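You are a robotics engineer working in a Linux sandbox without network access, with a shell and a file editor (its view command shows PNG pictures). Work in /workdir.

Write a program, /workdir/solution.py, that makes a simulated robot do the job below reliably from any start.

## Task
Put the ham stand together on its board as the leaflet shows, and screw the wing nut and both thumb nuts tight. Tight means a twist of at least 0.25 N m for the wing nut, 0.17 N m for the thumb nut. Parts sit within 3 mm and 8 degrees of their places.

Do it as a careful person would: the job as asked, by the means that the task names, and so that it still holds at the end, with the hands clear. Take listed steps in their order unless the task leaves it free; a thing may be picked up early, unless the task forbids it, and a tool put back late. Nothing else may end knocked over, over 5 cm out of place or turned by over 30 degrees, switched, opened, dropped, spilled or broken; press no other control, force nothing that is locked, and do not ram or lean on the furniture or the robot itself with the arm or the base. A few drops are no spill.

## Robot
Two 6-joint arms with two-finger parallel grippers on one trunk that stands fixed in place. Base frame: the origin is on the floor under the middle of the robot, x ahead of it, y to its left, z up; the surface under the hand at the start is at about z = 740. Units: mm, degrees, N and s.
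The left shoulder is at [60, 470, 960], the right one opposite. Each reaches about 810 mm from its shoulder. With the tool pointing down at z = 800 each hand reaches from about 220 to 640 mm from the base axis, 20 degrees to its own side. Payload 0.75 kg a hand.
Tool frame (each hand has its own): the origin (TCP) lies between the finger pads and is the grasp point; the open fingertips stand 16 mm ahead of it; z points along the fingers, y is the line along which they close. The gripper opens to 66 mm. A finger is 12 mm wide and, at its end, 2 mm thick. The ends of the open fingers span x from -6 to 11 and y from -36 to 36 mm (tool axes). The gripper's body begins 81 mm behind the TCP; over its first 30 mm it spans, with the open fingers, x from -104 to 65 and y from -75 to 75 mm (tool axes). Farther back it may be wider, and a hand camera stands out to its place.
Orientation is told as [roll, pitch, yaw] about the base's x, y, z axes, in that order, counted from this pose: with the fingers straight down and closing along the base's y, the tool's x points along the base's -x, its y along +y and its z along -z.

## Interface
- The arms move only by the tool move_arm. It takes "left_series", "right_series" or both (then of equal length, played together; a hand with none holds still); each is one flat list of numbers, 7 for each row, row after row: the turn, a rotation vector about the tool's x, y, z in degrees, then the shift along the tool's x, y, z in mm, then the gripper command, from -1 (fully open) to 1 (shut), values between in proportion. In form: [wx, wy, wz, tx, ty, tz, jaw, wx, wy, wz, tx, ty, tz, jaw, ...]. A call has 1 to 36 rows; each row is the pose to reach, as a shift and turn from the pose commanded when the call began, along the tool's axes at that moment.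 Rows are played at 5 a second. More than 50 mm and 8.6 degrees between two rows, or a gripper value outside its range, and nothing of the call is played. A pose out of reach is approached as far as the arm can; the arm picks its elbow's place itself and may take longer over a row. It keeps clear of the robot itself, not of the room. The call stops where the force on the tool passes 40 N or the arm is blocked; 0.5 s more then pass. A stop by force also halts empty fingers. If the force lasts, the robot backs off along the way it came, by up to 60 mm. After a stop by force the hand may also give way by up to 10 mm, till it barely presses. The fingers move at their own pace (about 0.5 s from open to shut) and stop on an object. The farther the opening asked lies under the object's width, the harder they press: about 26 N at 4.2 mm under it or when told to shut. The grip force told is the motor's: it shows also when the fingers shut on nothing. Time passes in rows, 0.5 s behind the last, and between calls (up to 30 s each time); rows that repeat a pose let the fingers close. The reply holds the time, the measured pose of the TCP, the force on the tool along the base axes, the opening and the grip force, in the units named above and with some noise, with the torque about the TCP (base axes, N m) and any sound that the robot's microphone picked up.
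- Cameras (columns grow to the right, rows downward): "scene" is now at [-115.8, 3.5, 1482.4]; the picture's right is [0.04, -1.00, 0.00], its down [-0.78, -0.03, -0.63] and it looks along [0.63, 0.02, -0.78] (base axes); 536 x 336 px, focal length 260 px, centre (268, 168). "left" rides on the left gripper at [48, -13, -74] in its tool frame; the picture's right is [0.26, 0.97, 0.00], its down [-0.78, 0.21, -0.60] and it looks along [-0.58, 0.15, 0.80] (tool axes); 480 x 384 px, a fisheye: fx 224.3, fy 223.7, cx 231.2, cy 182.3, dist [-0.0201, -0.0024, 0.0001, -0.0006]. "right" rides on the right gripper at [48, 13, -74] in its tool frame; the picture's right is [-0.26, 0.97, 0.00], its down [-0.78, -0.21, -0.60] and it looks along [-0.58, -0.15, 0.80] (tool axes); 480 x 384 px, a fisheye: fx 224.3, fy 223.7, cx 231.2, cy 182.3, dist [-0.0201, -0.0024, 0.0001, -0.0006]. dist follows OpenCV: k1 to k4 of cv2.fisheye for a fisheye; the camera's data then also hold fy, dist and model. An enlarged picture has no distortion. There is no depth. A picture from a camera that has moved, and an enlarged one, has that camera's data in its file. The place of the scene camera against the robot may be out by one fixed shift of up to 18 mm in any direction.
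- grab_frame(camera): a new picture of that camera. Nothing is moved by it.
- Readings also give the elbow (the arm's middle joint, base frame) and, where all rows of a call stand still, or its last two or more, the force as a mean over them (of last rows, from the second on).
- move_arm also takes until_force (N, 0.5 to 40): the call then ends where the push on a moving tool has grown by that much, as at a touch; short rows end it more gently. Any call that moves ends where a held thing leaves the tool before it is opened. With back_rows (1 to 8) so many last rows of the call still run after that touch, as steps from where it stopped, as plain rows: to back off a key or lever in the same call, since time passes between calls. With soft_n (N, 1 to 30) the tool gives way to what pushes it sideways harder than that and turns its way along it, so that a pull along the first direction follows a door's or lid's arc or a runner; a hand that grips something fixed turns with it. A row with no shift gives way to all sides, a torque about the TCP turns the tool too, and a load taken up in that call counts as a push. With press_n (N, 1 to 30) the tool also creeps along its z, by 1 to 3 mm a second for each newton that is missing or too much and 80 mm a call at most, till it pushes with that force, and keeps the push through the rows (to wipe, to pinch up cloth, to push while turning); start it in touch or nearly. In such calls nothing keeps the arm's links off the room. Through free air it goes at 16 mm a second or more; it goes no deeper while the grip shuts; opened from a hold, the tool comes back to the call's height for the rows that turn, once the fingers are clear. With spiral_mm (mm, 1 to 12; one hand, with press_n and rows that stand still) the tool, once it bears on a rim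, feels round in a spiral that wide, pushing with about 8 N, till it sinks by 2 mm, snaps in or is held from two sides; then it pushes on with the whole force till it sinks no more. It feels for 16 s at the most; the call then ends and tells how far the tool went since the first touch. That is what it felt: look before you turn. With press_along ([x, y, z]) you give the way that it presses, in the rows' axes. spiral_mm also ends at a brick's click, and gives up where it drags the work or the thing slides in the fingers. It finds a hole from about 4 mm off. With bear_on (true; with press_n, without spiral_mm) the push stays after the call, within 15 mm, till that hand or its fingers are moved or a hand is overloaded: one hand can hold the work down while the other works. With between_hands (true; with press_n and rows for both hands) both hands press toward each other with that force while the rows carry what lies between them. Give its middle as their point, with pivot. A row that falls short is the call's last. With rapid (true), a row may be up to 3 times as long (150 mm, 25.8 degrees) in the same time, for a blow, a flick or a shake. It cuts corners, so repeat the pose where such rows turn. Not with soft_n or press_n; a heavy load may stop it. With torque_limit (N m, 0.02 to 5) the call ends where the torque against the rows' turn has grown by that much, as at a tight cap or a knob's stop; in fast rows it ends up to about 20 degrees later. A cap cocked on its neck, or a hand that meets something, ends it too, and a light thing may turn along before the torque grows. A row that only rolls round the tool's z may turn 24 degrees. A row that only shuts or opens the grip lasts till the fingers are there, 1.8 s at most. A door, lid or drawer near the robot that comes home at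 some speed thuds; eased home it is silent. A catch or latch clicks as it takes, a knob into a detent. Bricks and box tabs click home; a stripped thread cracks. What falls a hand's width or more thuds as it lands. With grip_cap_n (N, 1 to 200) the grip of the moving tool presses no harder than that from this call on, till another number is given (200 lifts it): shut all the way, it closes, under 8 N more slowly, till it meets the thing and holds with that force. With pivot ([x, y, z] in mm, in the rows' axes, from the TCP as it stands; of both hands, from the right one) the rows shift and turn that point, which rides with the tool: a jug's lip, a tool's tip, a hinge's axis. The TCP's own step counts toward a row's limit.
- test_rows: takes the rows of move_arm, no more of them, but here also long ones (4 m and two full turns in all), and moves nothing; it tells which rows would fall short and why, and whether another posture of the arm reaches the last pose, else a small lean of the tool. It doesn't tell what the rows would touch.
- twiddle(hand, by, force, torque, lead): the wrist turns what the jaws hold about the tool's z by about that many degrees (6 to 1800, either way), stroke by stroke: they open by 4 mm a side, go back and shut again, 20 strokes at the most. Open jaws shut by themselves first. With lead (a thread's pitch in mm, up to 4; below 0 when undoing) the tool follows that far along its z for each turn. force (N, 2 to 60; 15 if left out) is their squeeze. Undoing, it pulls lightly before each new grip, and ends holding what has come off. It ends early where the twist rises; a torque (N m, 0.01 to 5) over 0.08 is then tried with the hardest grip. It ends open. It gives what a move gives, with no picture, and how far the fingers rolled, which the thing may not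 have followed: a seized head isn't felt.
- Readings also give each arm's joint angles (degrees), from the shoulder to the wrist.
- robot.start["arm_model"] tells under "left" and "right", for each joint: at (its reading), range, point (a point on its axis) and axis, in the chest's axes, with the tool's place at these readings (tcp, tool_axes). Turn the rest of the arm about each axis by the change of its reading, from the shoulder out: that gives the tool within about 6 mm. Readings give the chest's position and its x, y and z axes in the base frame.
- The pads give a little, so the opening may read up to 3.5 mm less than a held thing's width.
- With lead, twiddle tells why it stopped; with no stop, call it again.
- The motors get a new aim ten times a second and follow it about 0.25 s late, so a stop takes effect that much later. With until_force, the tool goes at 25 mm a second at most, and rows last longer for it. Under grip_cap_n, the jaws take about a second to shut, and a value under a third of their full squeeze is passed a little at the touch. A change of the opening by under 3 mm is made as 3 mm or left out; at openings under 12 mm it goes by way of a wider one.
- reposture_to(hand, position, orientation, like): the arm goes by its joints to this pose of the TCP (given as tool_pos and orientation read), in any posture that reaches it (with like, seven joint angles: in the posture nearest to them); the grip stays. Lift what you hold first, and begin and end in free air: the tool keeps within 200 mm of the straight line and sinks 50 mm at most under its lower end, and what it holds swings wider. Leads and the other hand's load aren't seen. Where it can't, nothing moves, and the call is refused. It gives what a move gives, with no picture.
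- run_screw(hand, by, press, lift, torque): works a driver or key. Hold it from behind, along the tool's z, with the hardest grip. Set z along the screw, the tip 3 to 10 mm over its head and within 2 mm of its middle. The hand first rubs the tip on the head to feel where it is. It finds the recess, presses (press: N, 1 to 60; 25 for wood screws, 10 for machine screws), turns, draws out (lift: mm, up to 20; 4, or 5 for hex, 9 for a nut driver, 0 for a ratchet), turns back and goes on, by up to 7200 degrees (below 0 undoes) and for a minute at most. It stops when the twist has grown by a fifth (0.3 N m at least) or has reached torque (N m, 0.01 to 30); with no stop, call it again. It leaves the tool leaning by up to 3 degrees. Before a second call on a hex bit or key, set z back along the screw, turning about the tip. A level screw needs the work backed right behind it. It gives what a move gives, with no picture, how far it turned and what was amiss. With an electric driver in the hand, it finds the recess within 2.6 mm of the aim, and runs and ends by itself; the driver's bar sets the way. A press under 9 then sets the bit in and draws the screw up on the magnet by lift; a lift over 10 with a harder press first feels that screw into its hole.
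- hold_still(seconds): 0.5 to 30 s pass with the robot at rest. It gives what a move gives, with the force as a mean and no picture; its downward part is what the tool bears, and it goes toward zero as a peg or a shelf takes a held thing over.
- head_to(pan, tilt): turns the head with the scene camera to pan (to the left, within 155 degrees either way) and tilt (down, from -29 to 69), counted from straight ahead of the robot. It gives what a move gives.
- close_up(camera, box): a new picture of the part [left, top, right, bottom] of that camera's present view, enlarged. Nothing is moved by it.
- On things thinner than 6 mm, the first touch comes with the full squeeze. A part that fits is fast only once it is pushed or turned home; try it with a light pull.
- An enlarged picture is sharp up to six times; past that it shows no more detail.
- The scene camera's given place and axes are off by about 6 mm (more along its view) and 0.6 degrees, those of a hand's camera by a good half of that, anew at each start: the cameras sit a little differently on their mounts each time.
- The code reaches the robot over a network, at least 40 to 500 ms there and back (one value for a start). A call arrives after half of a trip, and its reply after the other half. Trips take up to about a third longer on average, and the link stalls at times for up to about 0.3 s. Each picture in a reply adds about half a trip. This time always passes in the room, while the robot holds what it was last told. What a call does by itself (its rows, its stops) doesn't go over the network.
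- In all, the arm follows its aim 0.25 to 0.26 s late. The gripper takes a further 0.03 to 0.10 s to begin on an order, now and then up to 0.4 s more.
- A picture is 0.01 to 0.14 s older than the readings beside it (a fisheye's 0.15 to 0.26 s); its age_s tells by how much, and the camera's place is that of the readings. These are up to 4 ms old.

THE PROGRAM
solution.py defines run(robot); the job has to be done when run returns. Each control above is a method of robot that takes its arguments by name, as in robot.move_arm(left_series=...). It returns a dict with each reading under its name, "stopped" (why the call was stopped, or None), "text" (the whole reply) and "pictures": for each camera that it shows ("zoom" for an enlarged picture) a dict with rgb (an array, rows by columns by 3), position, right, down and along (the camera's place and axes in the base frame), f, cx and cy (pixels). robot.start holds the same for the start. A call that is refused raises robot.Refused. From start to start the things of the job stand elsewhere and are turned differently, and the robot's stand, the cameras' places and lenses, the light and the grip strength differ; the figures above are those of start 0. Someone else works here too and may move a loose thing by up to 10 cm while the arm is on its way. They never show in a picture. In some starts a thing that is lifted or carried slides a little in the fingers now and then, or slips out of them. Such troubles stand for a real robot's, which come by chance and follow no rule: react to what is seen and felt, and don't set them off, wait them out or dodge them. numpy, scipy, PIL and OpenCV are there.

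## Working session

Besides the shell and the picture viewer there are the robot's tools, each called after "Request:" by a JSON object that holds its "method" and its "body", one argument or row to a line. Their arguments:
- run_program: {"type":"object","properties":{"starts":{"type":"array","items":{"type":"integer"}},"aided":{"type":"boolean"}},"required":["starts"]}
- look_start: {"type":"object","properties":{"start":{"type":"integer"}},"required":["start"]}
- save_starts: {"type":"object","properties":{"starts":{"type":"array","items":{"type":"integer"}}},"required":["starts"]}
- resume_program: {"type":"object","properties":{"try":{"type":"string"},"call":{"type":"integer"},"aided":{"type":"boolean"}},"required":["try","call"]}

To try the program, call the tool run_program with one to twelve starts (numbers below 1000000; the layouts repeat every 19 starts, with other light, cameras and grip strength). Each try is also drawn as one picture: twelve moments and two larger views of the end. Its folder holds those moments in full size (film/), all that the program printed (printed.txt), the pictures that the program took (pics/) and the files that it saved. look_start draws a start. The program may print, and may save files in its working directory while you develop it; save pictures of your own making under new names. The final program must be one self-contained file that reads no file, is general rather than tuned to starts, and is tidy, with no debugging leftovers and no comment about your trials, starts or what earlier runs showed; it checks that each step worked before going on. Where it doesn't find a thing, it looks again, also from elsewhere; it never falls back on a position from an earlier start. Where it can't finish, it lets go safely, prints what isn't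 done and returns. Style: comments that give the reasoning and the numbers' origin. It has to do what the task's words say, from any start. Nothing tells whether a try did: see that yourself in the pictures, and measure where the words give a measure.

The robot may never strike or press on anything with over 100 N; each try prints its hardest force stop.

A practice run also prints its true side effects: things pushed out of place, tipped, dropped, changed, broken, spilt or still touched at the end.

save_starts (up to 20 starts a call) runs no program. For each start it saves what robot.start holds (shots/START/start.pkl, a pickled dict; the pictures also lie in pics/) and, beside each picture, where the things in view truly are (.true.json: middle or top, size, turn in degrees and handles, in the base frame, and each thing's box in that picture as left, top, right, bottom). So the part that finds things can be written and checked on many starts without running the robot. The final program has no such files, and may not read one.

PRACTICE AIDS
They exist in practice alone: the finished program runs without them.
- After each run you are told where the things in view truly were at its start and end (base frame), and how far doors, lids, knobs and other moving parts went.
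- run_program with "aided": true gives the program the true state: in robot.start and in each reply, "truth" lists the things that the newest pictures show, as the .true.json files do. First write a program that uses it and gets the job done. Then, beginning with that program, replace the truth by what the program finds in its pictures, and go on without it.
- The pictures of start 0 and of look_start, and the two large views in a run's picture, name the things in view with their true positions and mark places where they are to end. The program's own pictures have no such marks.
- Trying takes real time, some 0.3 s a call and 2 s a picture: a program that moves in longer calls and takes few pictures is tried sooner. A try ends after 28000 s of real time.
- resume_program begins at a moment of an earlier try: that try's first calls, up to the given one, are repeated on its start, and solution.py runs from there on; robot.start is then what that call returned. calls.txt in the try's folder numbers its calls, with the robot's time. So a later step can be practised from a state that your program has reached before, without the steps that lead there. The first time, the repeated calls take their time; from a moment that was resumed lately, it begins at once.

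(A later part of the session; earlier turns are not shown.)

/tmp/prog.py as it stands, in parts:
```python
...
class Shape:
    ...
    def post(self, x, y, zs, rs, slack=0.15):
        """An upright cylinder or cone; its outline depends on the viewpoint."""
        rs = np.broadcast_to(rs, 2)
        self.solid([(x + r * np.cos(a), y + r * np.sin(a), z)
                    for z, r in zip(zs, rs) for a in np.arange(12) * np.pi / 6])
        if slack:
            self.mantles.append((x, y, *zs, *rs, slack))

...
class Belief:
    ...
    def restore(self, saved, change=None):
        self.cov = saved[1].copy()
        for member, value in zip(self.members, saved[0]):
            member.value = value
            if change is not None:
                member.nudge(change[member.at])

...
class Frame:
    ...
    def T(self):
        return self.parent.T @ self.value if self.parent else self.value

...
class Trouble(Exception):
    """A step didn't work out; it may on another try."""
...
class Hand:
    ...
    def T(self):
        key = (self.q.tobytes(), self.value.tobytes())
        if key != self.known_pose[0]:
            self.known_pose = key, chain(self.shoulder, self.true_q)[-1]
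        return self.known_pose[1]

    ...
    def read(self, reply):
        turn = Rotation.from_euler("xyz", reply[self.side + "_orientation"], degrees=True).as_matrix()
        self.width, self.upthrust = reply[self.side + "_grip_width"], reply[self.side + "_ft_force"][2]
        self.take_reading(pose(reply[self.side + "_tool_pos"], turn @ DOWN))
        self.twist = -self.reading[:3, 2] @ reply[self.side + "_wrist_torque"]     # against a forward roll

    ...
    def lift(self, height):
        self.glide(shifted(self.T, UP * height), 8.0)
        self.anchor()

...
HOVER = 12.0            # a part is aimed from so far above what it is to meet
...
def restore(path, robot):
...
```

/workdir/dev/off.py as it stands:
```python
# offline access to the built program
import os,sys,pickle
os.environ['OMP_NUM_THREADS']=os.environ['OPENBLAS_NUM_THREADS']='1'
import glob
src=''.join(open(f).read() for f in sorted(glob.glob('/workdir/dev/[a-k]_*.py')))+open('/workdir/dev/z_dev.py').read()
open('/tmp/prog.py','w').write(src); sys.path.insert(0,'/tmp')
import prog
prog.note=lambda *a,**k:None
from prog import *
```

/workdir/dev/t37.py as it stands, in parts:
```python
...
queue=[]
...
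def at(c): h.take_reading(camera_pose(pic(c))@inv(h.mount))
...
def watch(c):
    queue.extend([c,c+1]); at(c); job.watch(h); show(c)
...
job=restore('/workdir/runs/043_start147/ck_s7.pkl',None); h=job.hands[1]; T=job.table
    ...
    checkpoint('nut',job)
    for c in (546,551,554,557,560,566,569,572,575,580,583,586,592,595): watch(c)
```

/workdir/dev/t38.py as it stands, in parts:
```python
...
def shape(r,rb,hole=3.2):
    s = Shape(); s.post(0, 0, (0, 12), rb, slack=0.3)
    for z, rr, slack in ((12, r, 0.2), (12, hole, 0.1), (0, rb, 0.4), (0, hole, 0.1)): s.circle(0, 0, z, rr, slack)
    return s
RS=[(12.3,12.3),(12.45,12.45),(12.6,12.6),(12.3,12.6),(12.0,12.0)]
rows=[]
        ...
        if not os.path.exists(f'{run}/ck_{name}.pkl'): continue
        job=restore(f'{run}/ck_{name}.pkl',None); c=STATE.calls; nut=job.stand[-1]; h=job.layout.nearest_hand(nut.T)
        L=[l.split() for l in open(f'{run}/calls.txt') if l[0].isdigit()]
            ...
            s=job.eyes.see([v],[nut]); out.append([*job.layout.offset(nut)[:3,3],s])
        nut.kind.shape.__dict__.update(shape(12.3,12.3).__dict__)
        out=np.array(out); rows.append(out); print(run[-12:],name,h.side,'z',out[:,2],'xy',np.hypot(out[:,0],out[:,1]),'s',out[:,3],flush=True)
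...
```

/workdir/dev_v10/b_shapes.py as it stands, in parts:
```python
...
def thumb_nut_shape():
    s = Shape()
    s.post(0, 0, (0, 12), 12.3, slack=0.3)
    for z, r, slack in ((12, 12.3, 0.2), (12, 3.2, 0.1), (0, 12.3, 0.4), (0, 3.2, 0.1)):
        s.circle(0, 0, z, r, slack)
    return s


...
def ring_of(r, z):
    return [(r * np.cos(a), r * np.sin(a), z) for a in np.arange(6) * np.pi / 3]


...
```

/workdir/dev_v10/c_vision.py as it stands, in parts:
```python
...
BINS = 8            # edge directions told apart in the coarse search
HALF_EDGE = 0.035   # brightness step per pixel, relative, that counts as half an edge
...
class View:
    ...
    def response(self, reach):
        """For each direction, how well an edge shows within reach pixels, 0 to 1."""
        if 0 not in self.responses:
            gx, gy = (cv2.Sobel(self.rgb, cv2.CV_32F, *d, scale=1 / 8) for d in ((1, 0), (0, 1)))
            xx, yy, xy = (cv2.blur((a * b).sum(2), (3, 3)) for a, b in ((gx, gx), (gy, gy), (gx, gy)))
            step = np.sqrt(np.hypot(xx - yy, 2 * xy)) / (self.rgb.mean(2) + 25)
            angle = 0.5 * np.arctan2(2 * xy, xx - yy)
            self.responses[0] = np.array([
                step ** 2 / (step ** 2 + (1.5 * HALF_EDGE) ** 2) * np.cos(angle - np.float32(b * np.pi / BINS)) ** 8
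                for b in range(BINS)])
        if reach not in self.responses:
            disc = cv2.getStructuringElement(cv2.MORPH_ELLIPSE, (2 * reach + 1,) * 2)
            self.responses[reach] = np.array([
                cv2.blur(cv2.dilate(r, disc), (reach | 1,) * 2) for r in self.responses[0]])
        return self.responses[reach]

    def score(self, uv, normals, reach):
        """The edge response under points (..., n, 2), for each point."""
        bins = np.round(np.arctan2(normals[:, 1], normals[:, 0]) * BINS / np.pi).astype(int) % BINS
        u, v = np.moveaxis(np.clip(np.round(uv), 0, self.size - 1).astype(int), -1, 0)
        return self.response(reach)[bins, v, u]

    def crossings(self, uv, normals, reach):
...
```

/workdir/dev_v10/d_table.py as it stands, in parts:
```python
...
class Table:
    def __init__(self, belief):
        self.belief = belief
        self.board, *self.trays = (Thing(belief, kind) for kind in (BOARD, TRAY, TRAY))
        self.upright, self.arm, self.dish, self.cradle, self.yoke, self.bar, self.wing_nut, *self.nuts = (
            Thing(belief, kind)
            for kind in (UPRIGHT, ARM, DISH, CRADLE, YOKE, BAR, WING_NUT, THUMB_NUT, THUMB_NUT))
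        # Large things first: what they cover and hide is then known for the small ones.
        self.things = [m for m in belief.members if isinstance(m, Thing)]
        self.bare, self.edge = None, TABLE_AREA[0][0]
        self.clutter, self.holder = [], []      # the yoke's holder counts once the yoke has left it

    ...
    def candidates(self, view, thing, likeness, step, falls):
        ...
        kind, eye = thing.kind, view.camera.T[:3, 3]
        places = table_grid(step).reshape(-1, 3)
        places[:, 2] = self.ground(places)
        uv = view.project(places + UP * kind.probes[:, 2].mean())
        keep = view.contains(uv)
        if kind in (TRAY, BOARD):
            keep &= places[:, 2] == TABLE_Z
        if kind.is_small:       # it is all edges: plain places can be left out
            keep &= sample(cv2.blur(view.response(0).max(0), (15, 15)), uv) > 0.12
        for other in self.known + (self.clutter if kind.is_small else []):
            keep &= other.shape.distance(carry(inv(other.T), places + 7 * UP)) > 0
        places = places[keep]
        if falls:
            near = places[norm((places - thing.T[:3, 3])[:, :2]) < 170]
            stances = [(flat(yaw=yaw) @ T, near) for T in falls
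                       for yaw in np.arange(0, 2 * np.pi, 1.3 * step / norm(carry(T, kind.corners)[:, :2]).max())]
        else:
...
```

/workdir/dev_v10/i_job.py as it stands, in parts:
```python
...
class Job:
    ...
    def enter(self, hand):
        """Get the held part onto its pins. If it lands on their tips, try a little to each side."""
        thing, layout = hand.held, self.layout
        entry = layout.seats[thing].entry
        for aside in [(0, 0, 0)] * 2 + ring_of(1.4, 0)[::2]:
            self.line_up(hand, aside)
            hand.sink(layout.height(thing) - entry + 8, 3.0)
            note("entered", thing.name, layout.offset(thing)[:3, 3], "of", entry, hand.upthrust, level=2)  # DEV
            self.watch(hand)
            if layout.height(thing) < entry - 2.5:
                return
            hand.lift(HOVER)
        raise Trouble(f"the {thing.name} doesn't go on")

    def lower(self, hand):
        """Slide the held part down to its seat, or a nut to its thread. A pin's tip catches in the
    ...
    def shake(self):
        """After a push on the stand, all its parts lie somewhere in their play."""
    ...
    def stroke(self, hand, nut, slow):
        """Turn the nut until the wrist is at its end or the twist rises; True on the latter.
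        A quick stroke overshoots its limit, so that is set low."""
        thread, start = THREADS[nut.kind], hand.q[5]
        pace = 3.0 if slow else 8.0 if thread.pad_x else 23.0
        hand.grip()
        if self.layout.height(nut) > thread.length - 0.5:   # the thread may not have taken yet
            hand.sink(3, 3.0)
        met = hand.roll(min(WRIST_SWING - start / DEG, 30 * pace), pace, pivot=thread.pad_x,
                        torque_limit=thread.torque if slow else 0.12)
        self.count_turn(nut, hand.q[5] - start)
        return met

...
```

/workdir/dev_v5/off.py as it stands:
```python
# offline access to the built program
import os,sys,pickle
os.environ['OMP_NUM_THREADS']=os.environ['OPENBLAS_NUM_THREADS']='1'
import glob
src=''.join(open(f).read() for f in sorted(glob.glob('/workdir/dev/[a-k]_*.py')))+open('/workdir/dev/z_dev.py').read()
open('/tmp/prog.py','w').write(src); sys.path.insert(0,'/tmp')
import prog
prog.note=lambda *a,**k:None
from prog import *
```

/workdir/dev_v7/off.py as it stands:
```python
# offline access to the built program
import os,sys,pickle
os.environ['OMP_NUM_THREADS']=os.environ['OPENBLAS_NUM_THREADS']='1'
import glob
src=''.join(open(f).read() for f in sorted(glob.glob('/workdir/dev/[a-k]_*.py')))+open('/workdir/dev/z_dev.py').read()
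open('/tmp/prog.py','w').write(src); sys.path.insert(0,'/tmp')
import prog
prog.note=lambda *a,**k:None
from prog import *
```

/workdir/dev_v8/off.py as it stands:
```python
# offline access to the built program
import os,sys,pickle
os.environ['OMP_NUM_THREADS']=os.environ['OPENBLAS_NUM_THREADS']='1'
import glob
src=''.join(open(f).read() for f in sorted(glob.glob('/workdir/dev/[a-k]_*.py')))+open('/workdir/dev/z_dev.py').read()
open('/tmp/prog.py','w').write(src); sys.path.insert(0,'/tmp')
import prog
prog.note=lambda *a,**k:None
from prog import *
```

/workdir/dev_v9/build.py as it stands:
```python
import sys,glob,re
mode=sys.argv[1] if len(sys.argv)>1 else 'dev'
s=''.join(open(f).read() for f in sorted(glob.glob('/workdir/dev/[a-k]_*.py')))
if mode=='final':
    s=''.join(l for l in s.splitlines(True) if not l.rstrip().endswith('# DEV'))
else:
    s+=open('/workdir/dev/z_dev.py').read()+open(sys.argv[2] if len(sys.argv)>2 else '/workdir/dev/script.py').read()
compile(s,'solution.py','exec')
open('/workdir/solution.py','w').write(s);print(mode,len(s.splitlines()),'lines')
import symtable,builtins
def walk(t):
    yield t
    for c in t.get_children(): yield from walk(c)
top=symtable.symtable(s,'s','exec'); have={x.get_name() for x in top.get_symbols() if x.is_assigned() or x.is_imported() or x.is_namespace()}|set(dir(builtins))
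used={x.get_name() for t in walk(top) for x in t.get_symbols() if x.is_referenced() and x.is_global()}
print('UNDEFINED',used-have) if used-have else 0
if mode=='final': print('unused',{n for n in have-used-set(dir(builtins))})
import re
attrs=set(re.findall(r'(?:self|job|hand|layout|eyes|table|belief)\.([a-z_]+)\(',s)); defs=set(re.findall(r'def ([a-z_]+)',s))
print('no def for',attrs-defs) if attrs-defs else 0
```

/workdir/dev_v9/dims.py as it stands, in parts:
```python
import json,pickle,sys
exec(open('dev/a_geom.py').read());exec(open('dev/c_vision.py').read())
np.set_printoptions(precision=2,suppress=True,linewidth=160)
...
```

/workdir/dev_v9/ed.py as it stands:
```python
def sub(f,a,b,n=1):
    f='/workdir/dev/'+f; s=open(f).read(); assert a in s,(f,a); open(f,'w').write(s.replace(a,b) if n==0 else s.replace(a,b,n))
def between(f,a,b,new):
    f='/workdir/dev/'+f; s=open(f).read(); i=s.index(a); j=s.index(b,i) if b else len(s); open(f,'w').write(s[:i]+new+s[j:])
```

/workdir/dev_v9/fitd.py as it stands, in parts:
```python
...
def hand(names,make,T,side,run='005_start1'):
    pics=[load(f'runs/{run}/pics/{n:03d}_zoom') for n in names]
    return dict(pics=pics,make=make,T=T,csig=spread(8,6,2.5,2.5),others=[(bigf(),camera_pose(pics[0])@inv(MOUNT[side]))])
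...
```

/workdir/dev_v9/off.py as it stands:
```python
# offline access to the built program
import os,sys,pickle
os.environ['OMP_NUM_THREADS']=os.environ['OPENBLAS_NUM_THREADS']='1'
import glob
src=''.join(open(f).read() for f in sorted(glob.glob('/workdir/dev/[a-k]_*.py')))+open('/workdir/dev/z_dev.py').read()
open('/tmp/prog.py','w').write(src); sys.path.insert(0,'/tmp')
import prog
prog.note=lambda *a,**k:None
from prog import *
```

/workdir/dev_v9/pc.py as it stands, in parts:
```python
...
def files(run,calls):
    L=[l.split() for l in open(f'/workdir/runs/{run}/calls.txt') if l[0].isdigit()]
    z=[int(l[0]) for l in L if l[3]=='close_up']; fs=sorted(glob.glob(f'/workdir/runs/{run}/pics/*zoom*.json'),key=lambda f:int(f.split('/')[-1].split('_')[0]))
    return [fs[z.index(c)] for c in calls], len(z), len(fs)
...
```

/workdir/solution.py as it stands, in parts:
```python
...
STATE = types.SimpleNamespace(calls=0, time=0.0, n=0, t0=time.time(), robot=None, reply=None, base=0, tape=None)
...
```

```bash
cd /workdir/dev; python3 - <<'EOF'
from ed import *
sub('b_shapes.py', """    s.post(0, 0, (0, 12), 12.3, slack=0.3)
    for z, r, slack in ((12, 12.3, 0.2), (12, 3.2, 0.1), (0, 12.3, 0.4), (0, 3.2, 0.1)):
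""", """    rim = 12.55     # the hand's camera judges its distance by this: 0.1 less would put it 0.7 mm nearer
    s.post(0, 0, (0, 12), rim, slack=0.3)
    for z, r, slack in ((12, rim, 0.2), (12, 3.2, 0.1), (0, rim, 0.4), (0, 3.2, 0.1)):
""")
sub('c_vision.py', '''how well an edge shows within reach pixels, 0 to 1."""''', '''how well an edge shows within reach pixels: 0 to 255, to spare memory."""''')
sub('c_vision.py', """            self.responses[0] = np.array([
                step ** 2 / (step ** 2 + (1.5 * HALF_EDGE) ** 2) * np.cos(angle - np.float32(b * np.pi / BINS)) ** 8
                for b in range(BINS)])
""", """            strength = 255 * step ** 2 / (step ** 2 + (1.5 * HALF_EDGE) ** 2)
            self.responses[0] = np.array([
                cv2.convertScaleAbs(strength * np.cos(angle - np.float32(b * np.pi / BINS)) ** 8) for b in range(BINS)])
""")
sub('c_vision.py', '''        """The edge response under points (..., n, 2), for each point."""''', '''        """The edge response under points (..., n, 2), 0 to 1 for each point."""''')
sub('c_vision.py', "        return self.response(reach)[bins, v, u]\n", "        return self.response(reach)[bins, v, u] / np.float32(255)\n")
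sub('d_table.py', "(15, 15)), uv) > 0.12", "(15, 15)), uv) > 30")
sub('i_job.py', """        for aside in [(0, 0, 0)] * 2 + ring_of(1.4, 0)[::2]:
""", """        for aside in [(0, 0, 0)] * 2 + (ring_of(2.0, 0) if hand.transfer.troubles else ring_of(1.4, 0)[::2]):
""")
sub('i_job.py', """            hand.lift(HOVER)
        raise Trouble(f"the {thing.name} doesn't go on")
""", """            hand.lift(HOVER)
            self.shake()    # this also undoes the creep of fits that all come from one point of view
        raise Trouble(f"the {thing.name} doesn't go on")
""")
sub('i_job.py', "> thread.length - 0.5:   # the thread may not have taken yet", "> thread.length - 1.5:   # the thread may not have taken yet")
EOF
grep -n "def shake" -A10 i_job.py; (python3 t39.py 0 2 4 6 8 10 12 14 16 18 > /tmp/a.txt 2>&1 & sleep 2; python3 t39.py 1 3 5 7 9 11 13 15 17 > /tmp/b.txt 2>&1; wait); cat /tmp/a.txt /tmp/b.txt | sort -n | tee /tmp/new.txt | cut -c1-200
```

```text
424:    def shake(self):
425-        """After a push on the stand, all its parts lie somewhere in their play."""
426-        height = self.slack and np.clip(self.layout.height(self.slack), 0, self.layout.seats[self.slack].entry)
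427-        for thing in self.stand[1:]:
428-            self.layout.settle(thing, height if thing is self.slack else 0.0)
429-        if self.slack:
430-            self.slack.loosen(spread(0, 1.0, 0, 10 * bool(self.slack.kind.period)))
431-        self.table.board.loosen(spread(1.0, 0, 0, 0.3))
432-
433-    # --- Screwing the nuts down ---
434-    def turning_pose(self, hand, nut):
0 276 MB 25 s boa:0 tra:2 tra:3 upr:4 arm:3 dis:3 cra:1 yok:1 cla:0 win:4 thu:1 thu:1
1 280 MB 23 s boa:0 tra:1 tra:4 upr:3 arm:2 dis:2 cra:2 yok:3 cla:3 win:2 thu:3 thu:4
2 299 MB 26 s boa:0 tra:3 tra:2 upr:5 arm:4 dis:3 cra:3 yok:1 cla:2 win:1 thu:2 thu:1
3 291 MB 25 s boa:0 tra:6 tra:746 upr:8 arm:7 dis:6 cra:6 yok:3 cla:4 win:6 thu:5 thu:6
4 328 MB 25 s boa:0 tra:5 tra:7 upr:6 arm:5 dis:4 cra:7 yok:6 cla:7 win:5 thu:9 thu:9
5 326 MB 29 s boa:0 tra:1 tra:2 upr:2 arm:2 dis:2 cra:0 yok:2 cla:1 win:2 thu:2 thu:1
6 361 MB 27 s boa:0 tra:5 tra:3 upr:5 arm:4 dis:4 cra:4 yok:2 cla:2 win:5 thu:3 thu:3
7 345 MB 35 s boa:0 tra:3 tra:2 upr:5 arm:4 dis:3 cra:3 yok:1 cla:2 win:4 thu:3 thu:2
8 361 MB 24 s boa:0 tra:1 tra:4 upr:3 arm:1 dis:2 cra:1 yok:2 cla:2 win:2 thu:2 thu:2
9 354 MB 26 s boa:0 tra:1 tra:3 upr:2 arm:1 dis:1 cra:3 yok:3 cla:4 win:2 thu:4 thu:3
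10 378 MB 26 s boa:0 tra:3 tra:3 upr:6 arm:4 dis:4 cra:2 yok:1 cla:0 win:5 thu:2 thu:3
11 416 MB 30 s boa:0 tra:4 tra:4 upr:5 arm:4 dis:4 cra:3 yok:1 cla:2 win:5 thu:3 thu:1
12 378 MB 29 s boa:0 tra:5 tra:5 upr:7 arm:6 dis:5 cra:5 yok:2 cla:4 win:2 thu:5 thu:3
13 416 MB 30 s boa:0 tra:1 tra:3 upr:1 arm:0 dis:0 cra:2 yok:3 cla:3 win:0 thu:4 thu:2
14 378 MB 29 s boa:0 tra:6 tra:9 upr:8 arm:7 dis:5 cra:9 yok:8 cla:8 win:6 thu:10 thu:54
15 416 MB 40 s boa:0 tra:1 tra:1 upr:3 arm:1 dis:1 cra:1 yok:2 cla:2 win:2 thu:2 thu:2
16 378 MB 32 s boa:0 tra:1 tra:3 upr:2 arm:1 dis:1 cra:4 yok:4 cla:4 win:1 thu:5 thu:4
17 416 MB 28 s boa:0 tra:6 tra:6 upr:9 arm:8 dis:7 cra:7 yok:4 cla:6 win:8 thu:8 thu:6
18 382 MB 30 s boa:0 tra:1 tra:2 upr:3 arm:2 dis:1 cra:2 yok:2 cla:2 win:2 thu:2 thu:2
```

```bash
cd /workdir
cd dev; python3 - <<'EOF'
s=open('t37.py').read()
s=s.replace("    for c in (546,551,554,557,560,566,569,572,575,580,583,586,592,595): watch(c)\n","""    for c in (546,551,554,557,560,566,569,572,575,580,583,586,592,595,598,601,607,613,616):
        watch(c)
        if c in (557,572,583,598,616): job.shake(); print('  shake')
""")
open('t37.py','w').write(s)
EOF
python3 t37.py 2>&1 | cut -c1-220
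```

```text
yoke | yoke [ 0.09  0.49 -0.05] [ 0.11  0.1  -1.29] | clamp [-121.28  240.76 -246.58] [ -0.32  -0.67 -55.17]
509 | yoke [ 0.08  0.14 -0.03] [-0.02 -0.   -1.5 ] | clamp [-1.07 60.66 41.08] [ 0.16  0.47 -0.22] | held [-1.07 60.66 41.08] in [ 4.89 -0.15 18.84]
512 | yoke [ 0.12  0.17 -0.04] [ 0.01 -0.   -1.47] | clamp [-0.89  0.29 35.16] [ 0.11 -0.15 -0.81] | held [-0.89  0.29 35.16] in [ 4.86 -0.15 18.97]
516 | yoke [ 0.01  0.24 -0.06] [ 0.02 -0.01 -1.49] | clamp [ 0.11  0.54 25.47] [-0.3   0.36  0.01] | held [ 0.11  0.54 25.47] in [ 4.82 -0.14 19.19]
519 | yoke [-0.03  0.29 -0.06] [ 0.03  0.01 -1.45] | clamp [ 0.19  0.85 16.22] [-0.47  0.33  0.02] | held [ 0.19  0.85 16.22] in [ 4.83 -0.14 19.19]
522 | yoke [ 0.01  0.39 -0.05] [ 0.09  0.03 -0.88] | clamp [0.6  0.9  7.64] [-0.45 -0.17 -0.25] | held [0.6  0.9  7.64] in [ 4.82 -0.14 19.19]
526 | yoke [ 0.22  0.35 -0.05] [ 0.16  0.1  -1.25] | clamp [-0.1   0.32  0.34] [-1.23  0.2   0.08] | held [-0.1   0.32  0.34] in [ 4.85 -0.13 19.31]
bar | yoke [ 0.29  0.35 -0.06] [ 0.22  0.09 -0.65] | clamp [0.46 0.44 0.26] [-1.52  0.75 -0.49]
546 | yoke [-0.56  0.78  0.08] [-0.06  0.29 -0.54] | clamp [-0.15  0.25  0.01] [ 0.2  -0.03 -0.22] | held [-1.46  1.09 19.74] in [-0.35 -0.06 18.67]
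551 | yoke [-0.78  1.15  0.19] [-0.12  0.44 -0.24] | clamp [-0.78 -0.12 -0.06] [ 0.14  0.06 -0.16] | held [ 0.4   0.4  12.74] in [-0.85 -0.11 19.35]
554 | yoke [-0.96  1.38  0.29] [-0.15  0.59 -0.14] | clamp [-1.21 -0.14 -0.14] [ 0.15  0.13 -0.32] | held [-0.39  0.67 13.38] in [-0.77 -0.13 19.22]
557 | yoke [-0.9   1.5   0.29] [-0.19  0.65 -0.73] | clamp [-1.13  0.23 -0.17] [ 0.25  0.14 -0.46] | held [-1.27  2.71 11.78] in [-0.68 -0.12 19.1 ]
  shake
560 | yoke [0.04 0.25 0.03] [-0.01  0.05 -0.56] | clamp [0.62 0.37 0.04] [ 0.04 -0.   -0.23] | held [-2.28  5.38 24.25] in [-0.72 -0.12 19.19]
566 | yoke [0.2  0.05 0.01] [-0.04  0.06 -0.58] | clamp [0.62 0.54 0.08] [ 0.15  0.06 -0.29] | held [-0.27  4.54 12.95] in [-0.81 -0.13 19.31]
569 | yoke [ 0.27 -0.14 -0.03] [-0.06  0.1  -0.58] | clamp [0.54 0.59 0.12] [ 0.18  0.08 -0.31] | held [-1.22  3.32 13.48] in [-0.79 -0.13 19.27]
572 | yoke [ 0.31 -0.15 -0.1 ] [-0.16  0.12 -0.48] | clamp [0.83 1.04 0.13] [ 0.34  0.11 -0.54] | held [-1.76  3.76 12.38] in [-0.69 -0.13 19.12]
  shake
575 | yoke [-0.    0.39  0.06] [-0.07  0.07 -0.55] | clamp [0.36 0.33 0.07] [ 0.05 -0.02 -0.18] | held [-2.5   4.02 23.15] in [-0.7  -0.13 19.17]
580 | yoke [0.22 0.14 0.01] [-0.06  0.11 -0.39] | clamp [0.39 0.5  0.12] [ 0.03  0.   -0.38] | held [-0.08  2.34 13.84] in [-0.79 -0.14 19.28]
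583 | yoke [ 0.24  0.05 -0.02] [-0.13  0.17 -0.6 ] | clamp [0.66 0.69 0.16] [ 0.12  0.05 -0.39] | held [ 0.02  2.56 12.24] in [-0.72 -0.13 19.16]
  shake
586 | yoke [-0.68  0.89  0.09] [-0.03  0.19 -0.44] | clamp [-0.03 -0.06  0.04] [ 0.2  -0.05 -0.34] | held [ 0.14  1.87 24.59] in [-0.72 -0.13 19.16]
592 | yoke [-0.85  1.3   0.2 ] [-0.04  0.39 -0.19] | clamp [-0.57 -0.14 -0.  ] [ 0.27  0.04 -0.45] | held [-0.38  3.89 13.97] in [-0.89 -0.14 19.42]
595 | yoke [-0.95  1.6   0.3 ] [-0.09  0.47 -0.33] | clamp [-1.07 -0.27 -0.06] [ 0.12  0.13 -0.39] | held [ 0.75  3.33 13.49] in [-0.91 -0.15 19.39]
598 | yoke [-1.1   1.92  0.41] [-0.22  0.57 -0.33] | clamp [-1.11 -0.16 -0.13] [ 0.07  0.28 -0.36] | held [ 0.77  3.58 11.79] in [-0.77 -0.14 19.22]
  shake
601 | yoke [-0.37  0.43  0.05] [ 0.08  0.22 -0.45] | clamp [0.47 0.2  0.07] [ 0.17 -0.04 -0.19] | held [-1.72  6.71 22.73] in [-0.76 -0.14 19.27]
607 | yoke [-0.54  0.79  0.11] [ 0.17  0.4  -0.15] | clamp [0.25 0.23 0.06] [ 0.3   0.01 -0.42] | held [-1.1   3.92 15.31] in [-0.66 -0.14 19.09]
613 | yoke [-0.67  0.96  0.17] [ 0.19  0.53 -0.27] | clamp [0.16 0.3  0.05] [ 0.44  0.02 -0.33] | held [-2.63  4.09 14.79] in [-0.87 -0.15 19.39]
616 | yoke [-0.68  1.21  0.18] [ 0.11  0.55 -0.4 ] | clamp [0.4  0.62 0.05] [ 0.51  0.07 -0.38] | held [-2.48  4.37 11.87] in [-0.75 -0.15 19.19]
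  shake
```

```bash
cd /workdir/dev; cat > t40.py <<'EOF'
import t37
from t37 import *
prog.record=lambda *a,**k:None
fe=prog.fit_edges
for mode in ('all','hand without yoke','scene without yoke','hand without bar','scene without bar','hand without arm'):
    job=t37.job=restore('/tmp/rp/ck_nut.pkl',None); h=t37.h=job.hands[1]; T=job.table
    def f(belief,views,things,blockers):
        if len(things)>1 and mode!='all':
            w=mode.split(); drop={'yoke':T.yoke,'bar':T.bar,'arm':T.arm}[w[2]]
            if (views[0].camera is h.camera)==(w[0]=='hand'): things=[t for t in things if t is not drop]
        return fe(belief,views,things,blockers)
    prog.fit_edges=f
    print(mode)
    for c in (546,551,554,557,560,566,569):
        if c in (546,554,569): watch(c)
        else: queue.extend([c,c+1]); at(c); job.watch(h)
EOF
python3 t40.py | cut -c1-200; cd /tmp/rp; python3 - <<'EOF'
import cv2,numpy as np,sys
sys.path.insert(0,'/workdir/dev'); import pc
a=cv2.imread('v038.jpg')[0:400,200:500]; f=pc.files('042_start147',[551,552])[0]
raw=cv2.resize(cv2.imread(f[0][:-5]+'.png'),None,fx=1.5,fy=1.5,interpolation=cv2.INTER_CUBIC)[0:400,200:500]
b=cv2.imread('v039.jpg')[200:470,320:540]
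raw2=cv2.resize(cv2.imread(f[1][:-5]+'.png'),None,fx=1.5,fy=1.5,interpolation=cv2.INTER_CUBIC)[200:470,320:540]
H=800; r=lambda i:cv2.resize(i,(int(i.shape[1]*H/i.shape[0]),H),interpolation=cv2.INTER_CUBIC)
cv2.imwrite('/tmp/m.jpg',np.hstack([r(raw),r(a),r(raw2),r(b)]),[1,92])
EOF
```

```text
all
546 | yoke [-0.56  0.78  0.08] [-0.06  0.29 -0.54] | clamp [-0.15  0.25  0.01] [ 0.2  -0.03 -0.22] | held [-1.46  1.09 19.74] in [-0.35 -0.06 18.67]
554 | yoke [-0.96  1.38  0.29] [-0.15  0.59 -0.14] | clamp [-1.21 -0.14 -0.14] [ 0.15  0.13 -0.32] | held [-0.39  0.67 13.38] in [-0.77 -0.13 19.22]
569 | yoke [-1.17  1.82  0.54] [-0.18  0.86 -0.04] | clamp [-1.77  0.06 -0.3 ] [ 0.29  0.32 -0.55] | held [-0.66  0.98 12.97] in [-0.86 -0.14 19.35]
hand without yoke
546 | yoke [0.17 0.34 0.01] [-0.06  0.14 -0.56] | clamp [0.15 0.59 0.01] [ 0.15 -0.   -0.39] | held [-1.87  1.67 19.32] in [-0.35 -0.06 18.67]
554 | yoke [ 0.16  0.27 -0.  ] [-0.08  0.21 -0.38] | clamp [0.   0.5  0.01] [ 0.18  0.04 -0.35] | held [-0.99  1.81 13.53] in [-0.52 -0.09 18.89]
569 | yoke [ 0.01  0.23 -0.02] [-0.14  0.38 -0.28] | clamp [-0.17  0.65  0.01] [ 0.37  0.11 -0.47] | held [-1.22  2.56 13.36] in [-0.7  -0.11 19.13]
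scene without yoke
546 | yoke [-0.95  0.24  0.  ] [-0.04  0.22 -0.85] | clamp [ 0.34 -0.17 -0.  ] [ 0.25 -0.01 -0.19] | held [-1.34  1.94 19.48] in [-0.35 -0.06 18.67]
554 | yoke [-1.62  0.04  0.01] [-0.07  0.32 -0.11] | clamp [ 0.23 -1.06 -0.02] [ 0.27  0.05 -0.56] | held [ 0.66  2.12 13.6 ] in [-0.56 -0.1  18.94]
569 | yoke [-1.97 -0.34  0.02] [-0.11  0.95 -0.34] | clamp [ 0.49 -0.35  0.02] [ 0.17  0.16 -0.29] | held [-0.57  3.27 13.38] in [-0.74 -0.12 19.18]
hand without bar
546 | yoke [-0.42  0.74  0.09] [-0.1   0.13 -0.83] | clamp [-0.35 -0.21  0.01] [-0.09 -0.   -0.05] | held [-1.12  1.07 19.13] in [-0.35 -0.06 18.66]
554 | yoke [-0.62  1.44  0.32] [-0.13  0.31 -0.24] | clamp [-0.92 -0.36  0.03] [-0.22  0.02 -0.23] | held [ 0.08  0.39 13.01] in [-0.49 -0.09 18.84]
569 | yoke [-0.99  2.03  0.71] [-0.22  0.51 -0.26] | clamp [-1.52 -0.31  0.03] [-0.52  0.13 -0.43] | held [ 0.12  0.41 12.4 ] in [-0.6  -0.1  18.99]
scene without bar
546 | yoke [-0.59  0.77  0.02] [-0.12  0.32 -0.55] | clamp [ 0.1   0.34 -0.05] [ 0.3   0.03 -0.39] | held [-1.57  0.98 19.9 ] in [-0.35 -0.06 18.67]
554 | yoke [-0.98  1.4   0.26] [-0.16  0.65 -0.18] | clamp [-0.42 -0.12 -0.13] [ 0.36  0.09 -0.74] | held [-0.52  0.66 13.46] in [-0.75 -0.12 19.19]
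569 | yoke [-1.21  1.72  0.48] [-0.13  1.01 -0.05] | clamp [-1.21  0.22 -0.34] [ 0.68  0.29 -0.72] | held [-0.88  1.26 13.01] in [-0.81 -0.13 19.29]
hand without arm
546 | yoke [-0.3   0.72  0.03] [-0.06  0.35 -0.51] | clamp [-0.27  0.18 -0.04] [ 0.23  0.   -0.16] | held [-1.67  1.25 19.6 ] in [-0.35 -0.06 18.66]
554 | yoke [-0.66  1.21  0.17] [-0.16  0.62 -0.05] | clamp [-1.32 -0.2  -0.25] [ 0.21  0.2  -0.24] | held [-0.41  0.64 13.31] in [-0.71 -0.11 19.12]
569 | yoke [-0.88  1.55  0.3 ] [-0.21  0.9   0.02] | clamp [-2.03 -0.11 -0.51] [ 0.39  0.45 -0.44] | held [-0.44  0.84 12.72] in [-0.87 -0.13 19.33]
```

View /tmp/m.jpg

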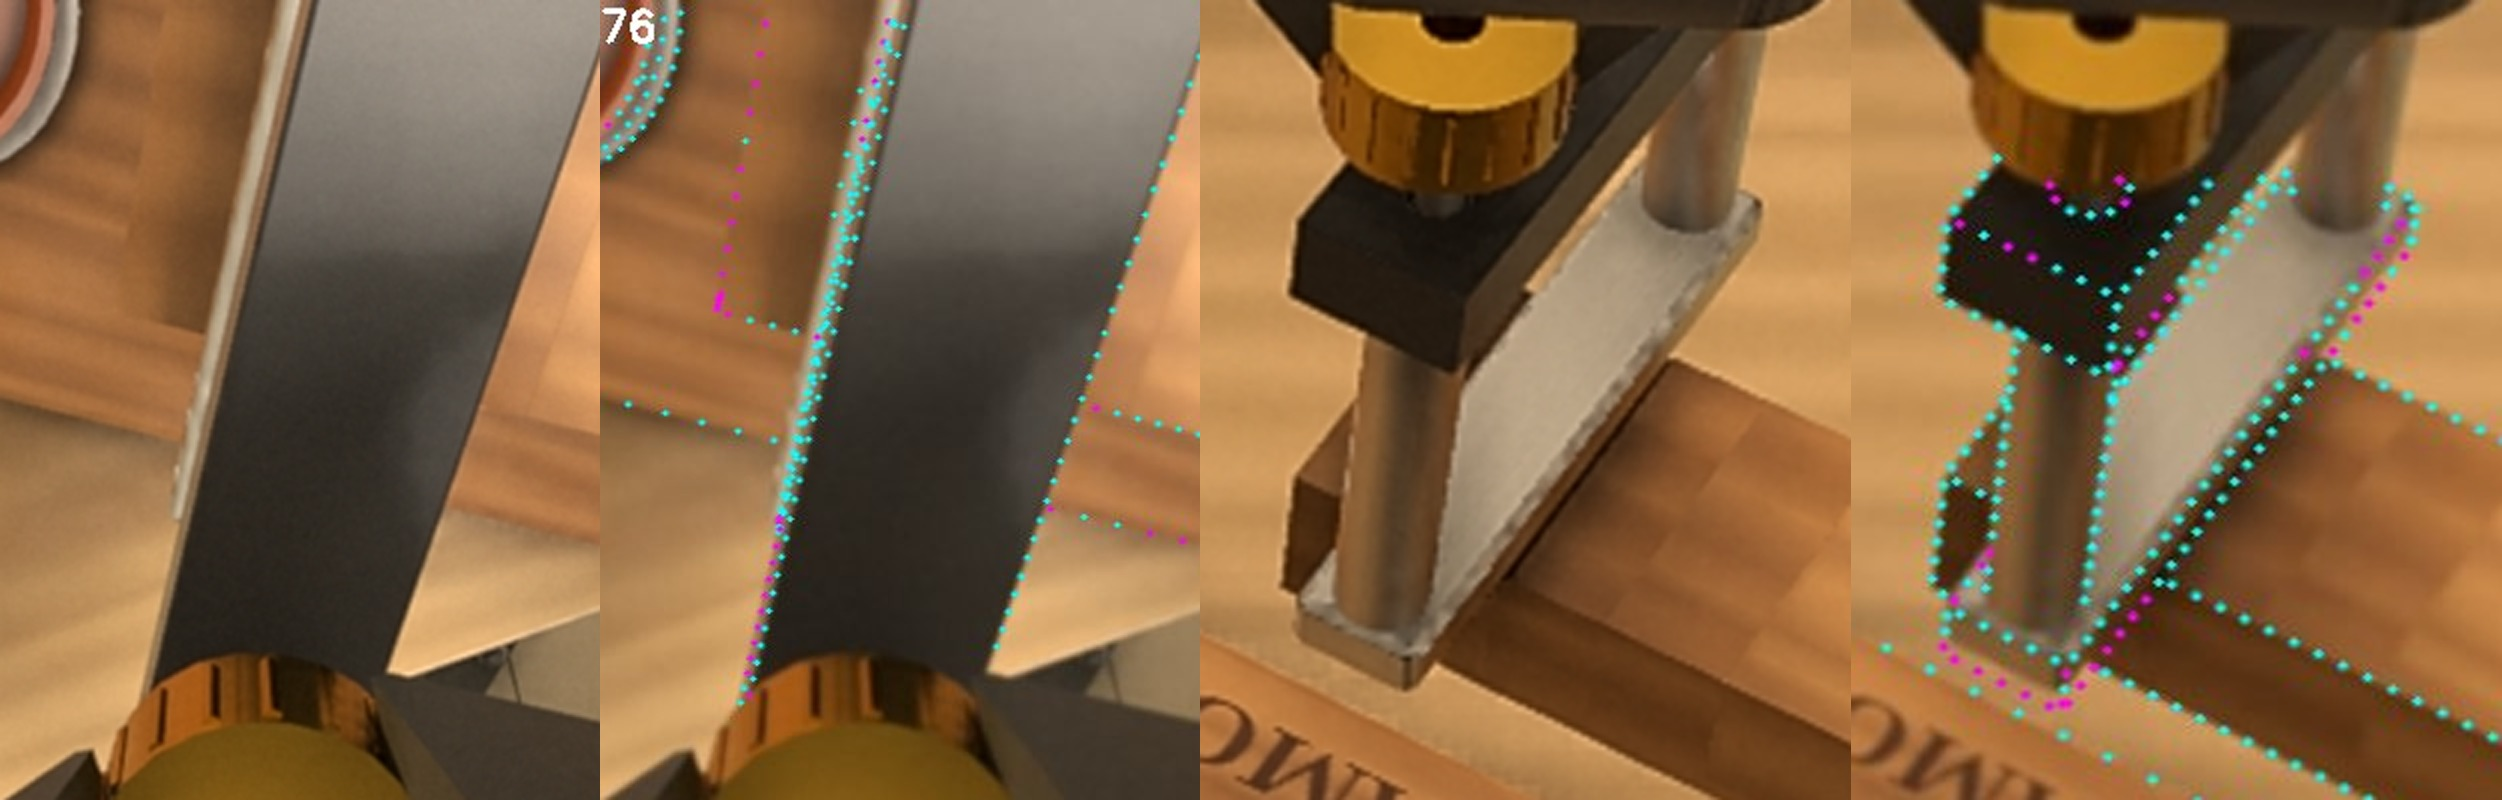

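```bash
cd /workdir/dev; grep -n "veil" [a-i]_*.py; grep -n "def hides" -A22 a_geom.py; cat > t41.py <<'EOF'
import t37
from t37 import *
prog.record=lambda *a,**k:None
for veil in (1.5,2.5,3.5):
    job=t37.job=restore('/tmp/rp/ck_nut.pkl',None); h=t37.h=job.hands[1]; T=job.table; T.bar.veil=veil
    print(veil)
    for c in (546,551,554,557,560,566,569,572,575,580,583,586,592,595,598,601,607,613,616):
        if c in (546,554,557,569,583,595,616): watch(c)
        else: queue.extend([c,c+1]); at(c); job.watch(h)
EOF
python3 t41.py | cut -c1-200
```

```text
c_vision.py:46:    veil = -0.25    # if it has a shape, that hides just what it covers
c_vision.py:193:            grown = -0.25 if other is thing else other.veil
d_table.py:30:    def __init__(self, T, shape, veil=0.0):
d_table.py:31:        self.T, self.shape, self.veil = T, shape, veil
e_hand.py:174:        self.gripper.shape, self.gripper.veil = gripper_shape(self.width), 1.5
i_job.py:188:            self.table.holder = [Body(thing.T, holder_shape(), veil=-1.0)]
176:    def hides(self, eye, points, grown):
177-        """Which lines of sight pass through the solids, each grown by so many mm."""
178-        hidden = np.zeros(len(points), bool)
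179-        for planes in self.solids:
180-            start = planes[:, :3] @ eye + planes[:, 3] - grown
181-            rate = (points - eye) @ planes[:, :3].T
182-            t = -start / np.where(abs(rate) < 1e-9, 1e-9, rate)
183-            enter = np.where(rate <= -1e-9, t, 0).max(1)
184-            leave = np.where(rate > -1e-9, t, 1).min(1)
185-            hidden |= enter < np.minimum(leave, 1)
186-        return hidden
187-
188-    def distance(self, points):
189-        """A lower bound of each point's distance from the solids."""
190-        return np.min([(points @ s[:, :3].T + s[:, 3]).max(1) for s in self.solids], axis=0)
1.5
546 | yoke [0.24 0.32 0.02] [-0.07  0.14 -0.51] | clamp [0.14 0.6  0.01] [ 0.13 -0.   -0.4 ] | held [-1.86  1.65 19.31] in [-0.35 -0.06 18.67]
554 | yoke [0.24 0.18 0.01] [-0.1   0.2  -0.32] | clamp [0.04 0.58 0.01] [ 0.16  0.04 -0.42] | held [-1.03  1.83 13.52] in [-0.53 -0.1  18.9 ]
557 | yoke [ 0.26  0.26 -0.01] [-0.16  0.32 -0.25] | clamp [ 0.09  0.84 -0.01] [ 0.26  0.04 -0.77] | held [-1.63  3.9  12.03] in [-0.54 -0.09 18.92]
569 | yoke [ 0.17 -0.03 -0.08] [-0.03  0.31 -0.3 ] | clamp [0.28 0.72 0.03] [ 0.36  0.16 -0.47] | held [-1.24  3.07 13.33] in [-0.66 -0.11 19.09]
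583 | yoke [ 0.08 -0.01 -0.08] [-0.11  0.44 -0.36] | clamp [0.35 0.81 0.04] [ 0.56  0.28 -0.47] | held [-0.01  2.44 12.08] in [-0.66 -0.11 19.06]
595 | yoke [ 0.07 -0.01  0.02] [-0.04  0.44 -0.42] | clamp [0.3  0.73 0.1 ] [ 0.51  0.28 -0.34] | held [-0.21  4.81 13.59] in [-0.75 -0.12 19.18]
616 | yoke [-0.1  -0.01  0.03] [-0.1   0.62 -0.21] | clamp [0.5  1.22 0.12] [ 0.69  0.3  -0.6 ] | held [-2.95  4.76 12.1 ] in [-0.71 -0.14 19.1 ]
2.5
546 | yoke [0.25 0.34 0.02] [-0.08  0.16 -0.47] | clamp [0.1  0.66 0.02] [ 0.13 -0.01 -0.44] | held [-1.91  1.6  19.34] in [-0.35 -0.06 18.67]
554 | yoke [0.24 0.22 0.01] [-0.1   0.23 -0.26] | clamp [-0.    0.64  0.02] [ 0.15  0.03 -0.47] | held [-1.06  1.79 13.54] in [-0.53 -0.1  18.9 ]
557 | yoke [ 0.25  0.32 -0.01] [-0.16  0.35 -0.19] | clamp [ 0.04  0.9  -0.01] [ 0.25  0.03 -0.83] | held [-1.63  3.83 12.05] in [-0.54 -0.09 18.92]
569 | yoke [ 0.17  0.02 -0.09] [-0.02  0.32 -0.27] | clamp [0.25 0.75 0.04] [ 0.36  0.15 -0.5 ] | held [-1.25  3.06 13.34] in [-0.66 -0.11 19.08]
583 | yoke [ 0.07  0.06 -0.09] [-0.1   0.47 -0.32] | clamp [0.29 0.86 0.05] [ 0.54  0.27 -0.52] | held [-0.04  2.38 12.1 ] in [-0.65 -0.11 19.05]
595 | yoke [ 0.08  0.03 -0.01] [-0.07  0.45 -0.36] | clamp [0.21 0.81 0.14] [ 0.5   0.24 -0.43] | held [-0.25  4.7  13.65] in [-0.75 -0.12 19.17]
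616 | yoke [-0.12  0.   -0.02] [-0.14  0.68 -0.16] | clamp [0.44 1.31 0.18] [ 0.64  0.26 -0.65] | held [-3.04  4.69 12.19] in [-0.71 -0.14 19.1 ]
3.5
546 | yoke [0.22 0.4  0.01] [-0.08  0.17 -0.45] | clamp [0.04 0.67 0.02] [ 0.15 -0.01 -0.47] | held [-1.92  1.56 19.36] in [-0.35 -0.06 18.67]
554 | yoke [0.22 0.27 0.01] [-0.1   0.24 -0.24] | clamp [-0.06  0.64  0.02] [ 0.16  0.03 -0.48] | held [-1.06  1.74 13.55] in [-0.52 -0.09 18.89]
557 | yoke [ 0.23  0.38 -0.01] [-0.17  0.36 -0.16] | clamp [-0.03  0.89 -0.01] [ 0.26  0.03 -0.85] | held [-1.62  3.77 12.06] in [-0.54 -0.09 18.92]
569 | yoke [0.03 0.2  0.01] [-0.18  0.44 -0.16] | clamp [-0.24  0.83  0.02] [ 0.32  0.09 -0.6 ] | held [-1.35  2.49 13.37] in [-0.7  -0.11 19.13]
583 | yoke [-0.08  0.28  0.01] [-0.27  0.56 -0.24] | clamp [-0.22  0.88  0.02] [ 0.48  0.21 -0.6 ] | held [-0.05  1.8  12.15] in [-0.67 -0.11 19.07]
595 | yoke [-0.06  0.33  0.08] [-0.22  0.49 -0.33] | clamp [-0.34  0.74  0.1 ] [ 0.46  0.17 -0.47] | held [-0.18  4.09 13.67] in [-0.77 -0.13 19.2 ]
616 | yoke [-0.23  0.35  0.09] [-0.3   0.65 -0.09] | clamp [-0.15  1.15  0.11] [ 0.65  0.17 -0.72] | held [-2.82  4.04 12.18] in [-0.73 -0.14 19.13]
```

```bash
cd /workdir/dev; python3 - <<'EOF'
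from ed import *
sub('d_table.py', """        # Large things first: what they cover""", """        self.bar.veil = 2.0     # from above, the yoke's edges show right beside the bar's and would be taken for them
        # Large things first: what they cover""")
s=open('t37.py').read().replace("T=job.table\nif __name__","T=job.table; T.bar.veil=2.0\nif __name__"); open('t37.py','w').write(s)
s=open('t38.py').read().replace("c=STATE.calls;","c=STATE.calls; job.table.bar.veil=2.0;").replace("RS=[(12.3,12.3),(12.45,12.45),(12.6,12.6),(12.3,12.6),(12.0,12.0)]","RS=[(12.5,12.5),(12.55,12.55),(12.6,12.6)]").replace("shape(12.3,12.3)","shape(12.55,12.55)"); open('t38.py','w').write(s)
EOF
python3 t37.py | head -14 | cut -c1-200 & sleep 2; python3 t38.py | tail -6; wait; cd ..; python3 dev/build.py final; awk 'length>120' solution.py; diff solution_v10.py solution.py; md5sum solution.py; cp solution.py solution_v11.py
```

```text
043_start166 s9 right z [ 0.52  0.23 -0.13] xy [0.32 0.19 0.03] s [0.92 0.93 0.92]
043_start166 s10 right z [0.97 0.65 0.26] xy [0.47 0.33 0.16] s [0.91 0.91 0.92]
043_start185 s9 right z [0.64 0.33 0.03] xy [0.32 0.19 0.08] s [0.95 0.96 0.97]
043_start185 s10 right z [0.93 0.72 0.38] xy [0.46 0.39 0.25] s [0.91 0.9  0.91]
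[(12.5, 12.5), (12.55, 12.55), (12.6, 12.6)]
z [0.67 0.33 0.  ] xy [0.33 0.2  0.08] s [0.94 0.94 0.94]
yoke | yoke [ 0.09  0.49 -0.05] [ 0.11  0.1  -1.29] | clamp [-121.28  240.76 -246.58] [ -0.32  -0.67 -55.17]
509 | yoke [ 0.09  0.15 -0.03] [-0.02  0.   -1.49] | clamp [-1.04 60.69 41.14] [ 0.15  0.51 -0.24] | held [-1.04 60.69 41.14] in [ 4.89 -0.15 18.85]
512 | yoke [ 0.13  0.19 -0.05] [-0.   -0.   -1.47] | clamp [-0.94  0.28 35.15] [ 0.11 -0.19 -0.82] | held [-0.94  0.28 35.15] in [ 4.86 -0.15 18.97]
516 | yoke [ 0.03  0.25 -0.06] [ 0.01 -0.01 -1.47] | clamp [ 0.08  0.55 25.49] [-0.31  0.34 -0.  ] | held [ 0.08  0.55 25.49] in [ 4.82 -0.14 19.19]
519 | yoke [-0.01  0.3  -0.07] [ 0.02  0.01 -1.42] | clamp [ 0.17  0.86 16.27] [-0.47  0.33 -0.01] | held [ 0.17  0.86 16.27] in [ 4.83 -0.14 19.19]
522 | yoke [ 0.02  0.41 -0.07] [ 0.09  0.03 -0.85] | clamp [0.59 0.91 7.67] [-0.45 -0.16 -0.27] | held [0.59 0.91 7.67] in [ 4.82 -0.14 19.17]
526 | yoke [ 0.24  0.4  -0.07] [ 0.15  0.09 -1.22] | clamp [-0.16  0.32  0.37] [-1.22  0.2   0.02] | held [-0.16  0.32  0.37] in [ 4.85 -0.14 19.3 ]
bar | yoke [ 0.32  0.35 -0.08] [ 0.21  0.08 -0.64] | clamp [0.45 0.44 0.27] [-1.5   0.74 -0.49]
546 | yoke [0.31 0.3  0.02] [-0.08  0.07 -0.57] | clamp [0.11 0.39 0.01] [ 0.01  0.   -0.25] | held [-1.7   1.65 19.18] in [-0.35 -0.06 18.67]
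551 | yoke [0.28 0.26 0.01] [-0.1   0.11 -0.32] | clamp [0.04 0.44 0.01] [ 0.04  0.03 -0.34] | held [-0.08  1.18 12.75] in [-0.59 -0.09 18.99]
554 | yoke [0.27 0.2  0.  ] [-0.1   0.15 -0.33] | clamp [-0.02  0.49  0.01] [ 0.07  0.04 -0.42] | held [-0.91  1.77 13.5 ] in [-0.51 -0.09 18.87]
557 | yoke [ 0.29  0.3  -0.01] [-0.17  0.26 -0.26] | clamp [ 0.02  0.71 -0.01] [ 0.15  0.04 -0.74] | held [-1.5   3.81 12.  ] in [-0.53 -0.09 18.91]
  shake
560 | yoke [ 0.2   0.16 -0.  ] [-0.01  0.06 -0.35] | clamp [0.63 0.51 0.01] [ 0.06  0.02 -0.34] | held [-2.44  5.42 24.18] in [-0.53 -0.09 18.93]
final 2576 lines
unused {'run', 'points_on_box'}
294,295c294,296
<     s.post(0, 0, (0, 12), 12.3, slack=0.3)
<     for z, r, slack in ((12, 12.3, 0.2), (12, 3.2, 0.1), (0, 12.3, 0.4), (0, 3.2, 0.1)):
---
>     rim = 12.55     # the hand's camera judges its distance by this: 0.1 less would put it 0.7 mm nearer
>     s.post(0, 0, (0, 12), rim, slack=0.3)
>     for z, r, slack in ((12, rim, 0.2), (12, 3.2, 0.1), (0, rim, 0.4), (0, 3.2, 0.1)):
490c491
<         """For each direction, how well an edge shows within reach pixels, 0 to 1."""
---
>         """For each direction, how well an edge shows within reach pixels: 0 to 255, to spare memory."""
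495a497
>             strength = 255 * step ** 2 / (step ** 2 + (1.5 * HALF_EDGE) ** 2)
497,498c499
<                 step ** 2 / (step ** 2 + (1.5 * HALF_EDGE) ** 2) * np.cos(angle - np.float32(b * np.pi / BINS)) ** 8
<                 for b in range(BINS)])
---
>                 cv2.convertScaleAbs(strength * np.cos(angle - np.float32(b * np.pi / BINS)) ** 8) for b in range(BINS)])
506c507
<         """The edge response under points (..., n, 2), for each point."""
---
>         """The edge response under points (..., n, 2), 0 to 1 for each point."""
509c510
<         return self.response(reach)[bins, v, u]
---
>         return self.response(reach)[bins, v, u] / np.float32(255)
721a723
>         self.bar.veil = 2.0     # from above, the yoke's edges show right beside the bar's and would be taken for them
778c780
<             keep &= sample(cv2.blur(view.response(0).max(0), (15, 15)), uv) > 0.12
---
>             keep &= sample(cv2.blur(view.response(0).max(0), (15, 15)), uv) > 30
2231c2233
<         for aside in [(0, 0, 0)] * 2 + ring_of(1.4, 0)[::2]:
---
>         for aside in [(0, 0, 0)] * 2 + (ring_of(2.0, 0) if hand.transfer.troubles else ring_of(1.4, 0)[::2]):
2237a2240
>             self.shake()    # this also undoes the creep of fits that all come from one point of view
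2359c2362
<         if self.layout.height(nut) > thread.length - 0.5:   # the thread may not have taken yet
---
>         if self.layout.height(nut) > thread.length - 1.5:   # the thread may not have taken yet
6e3e3035955ce50c1cb5acc17ff833af  solution.py
```

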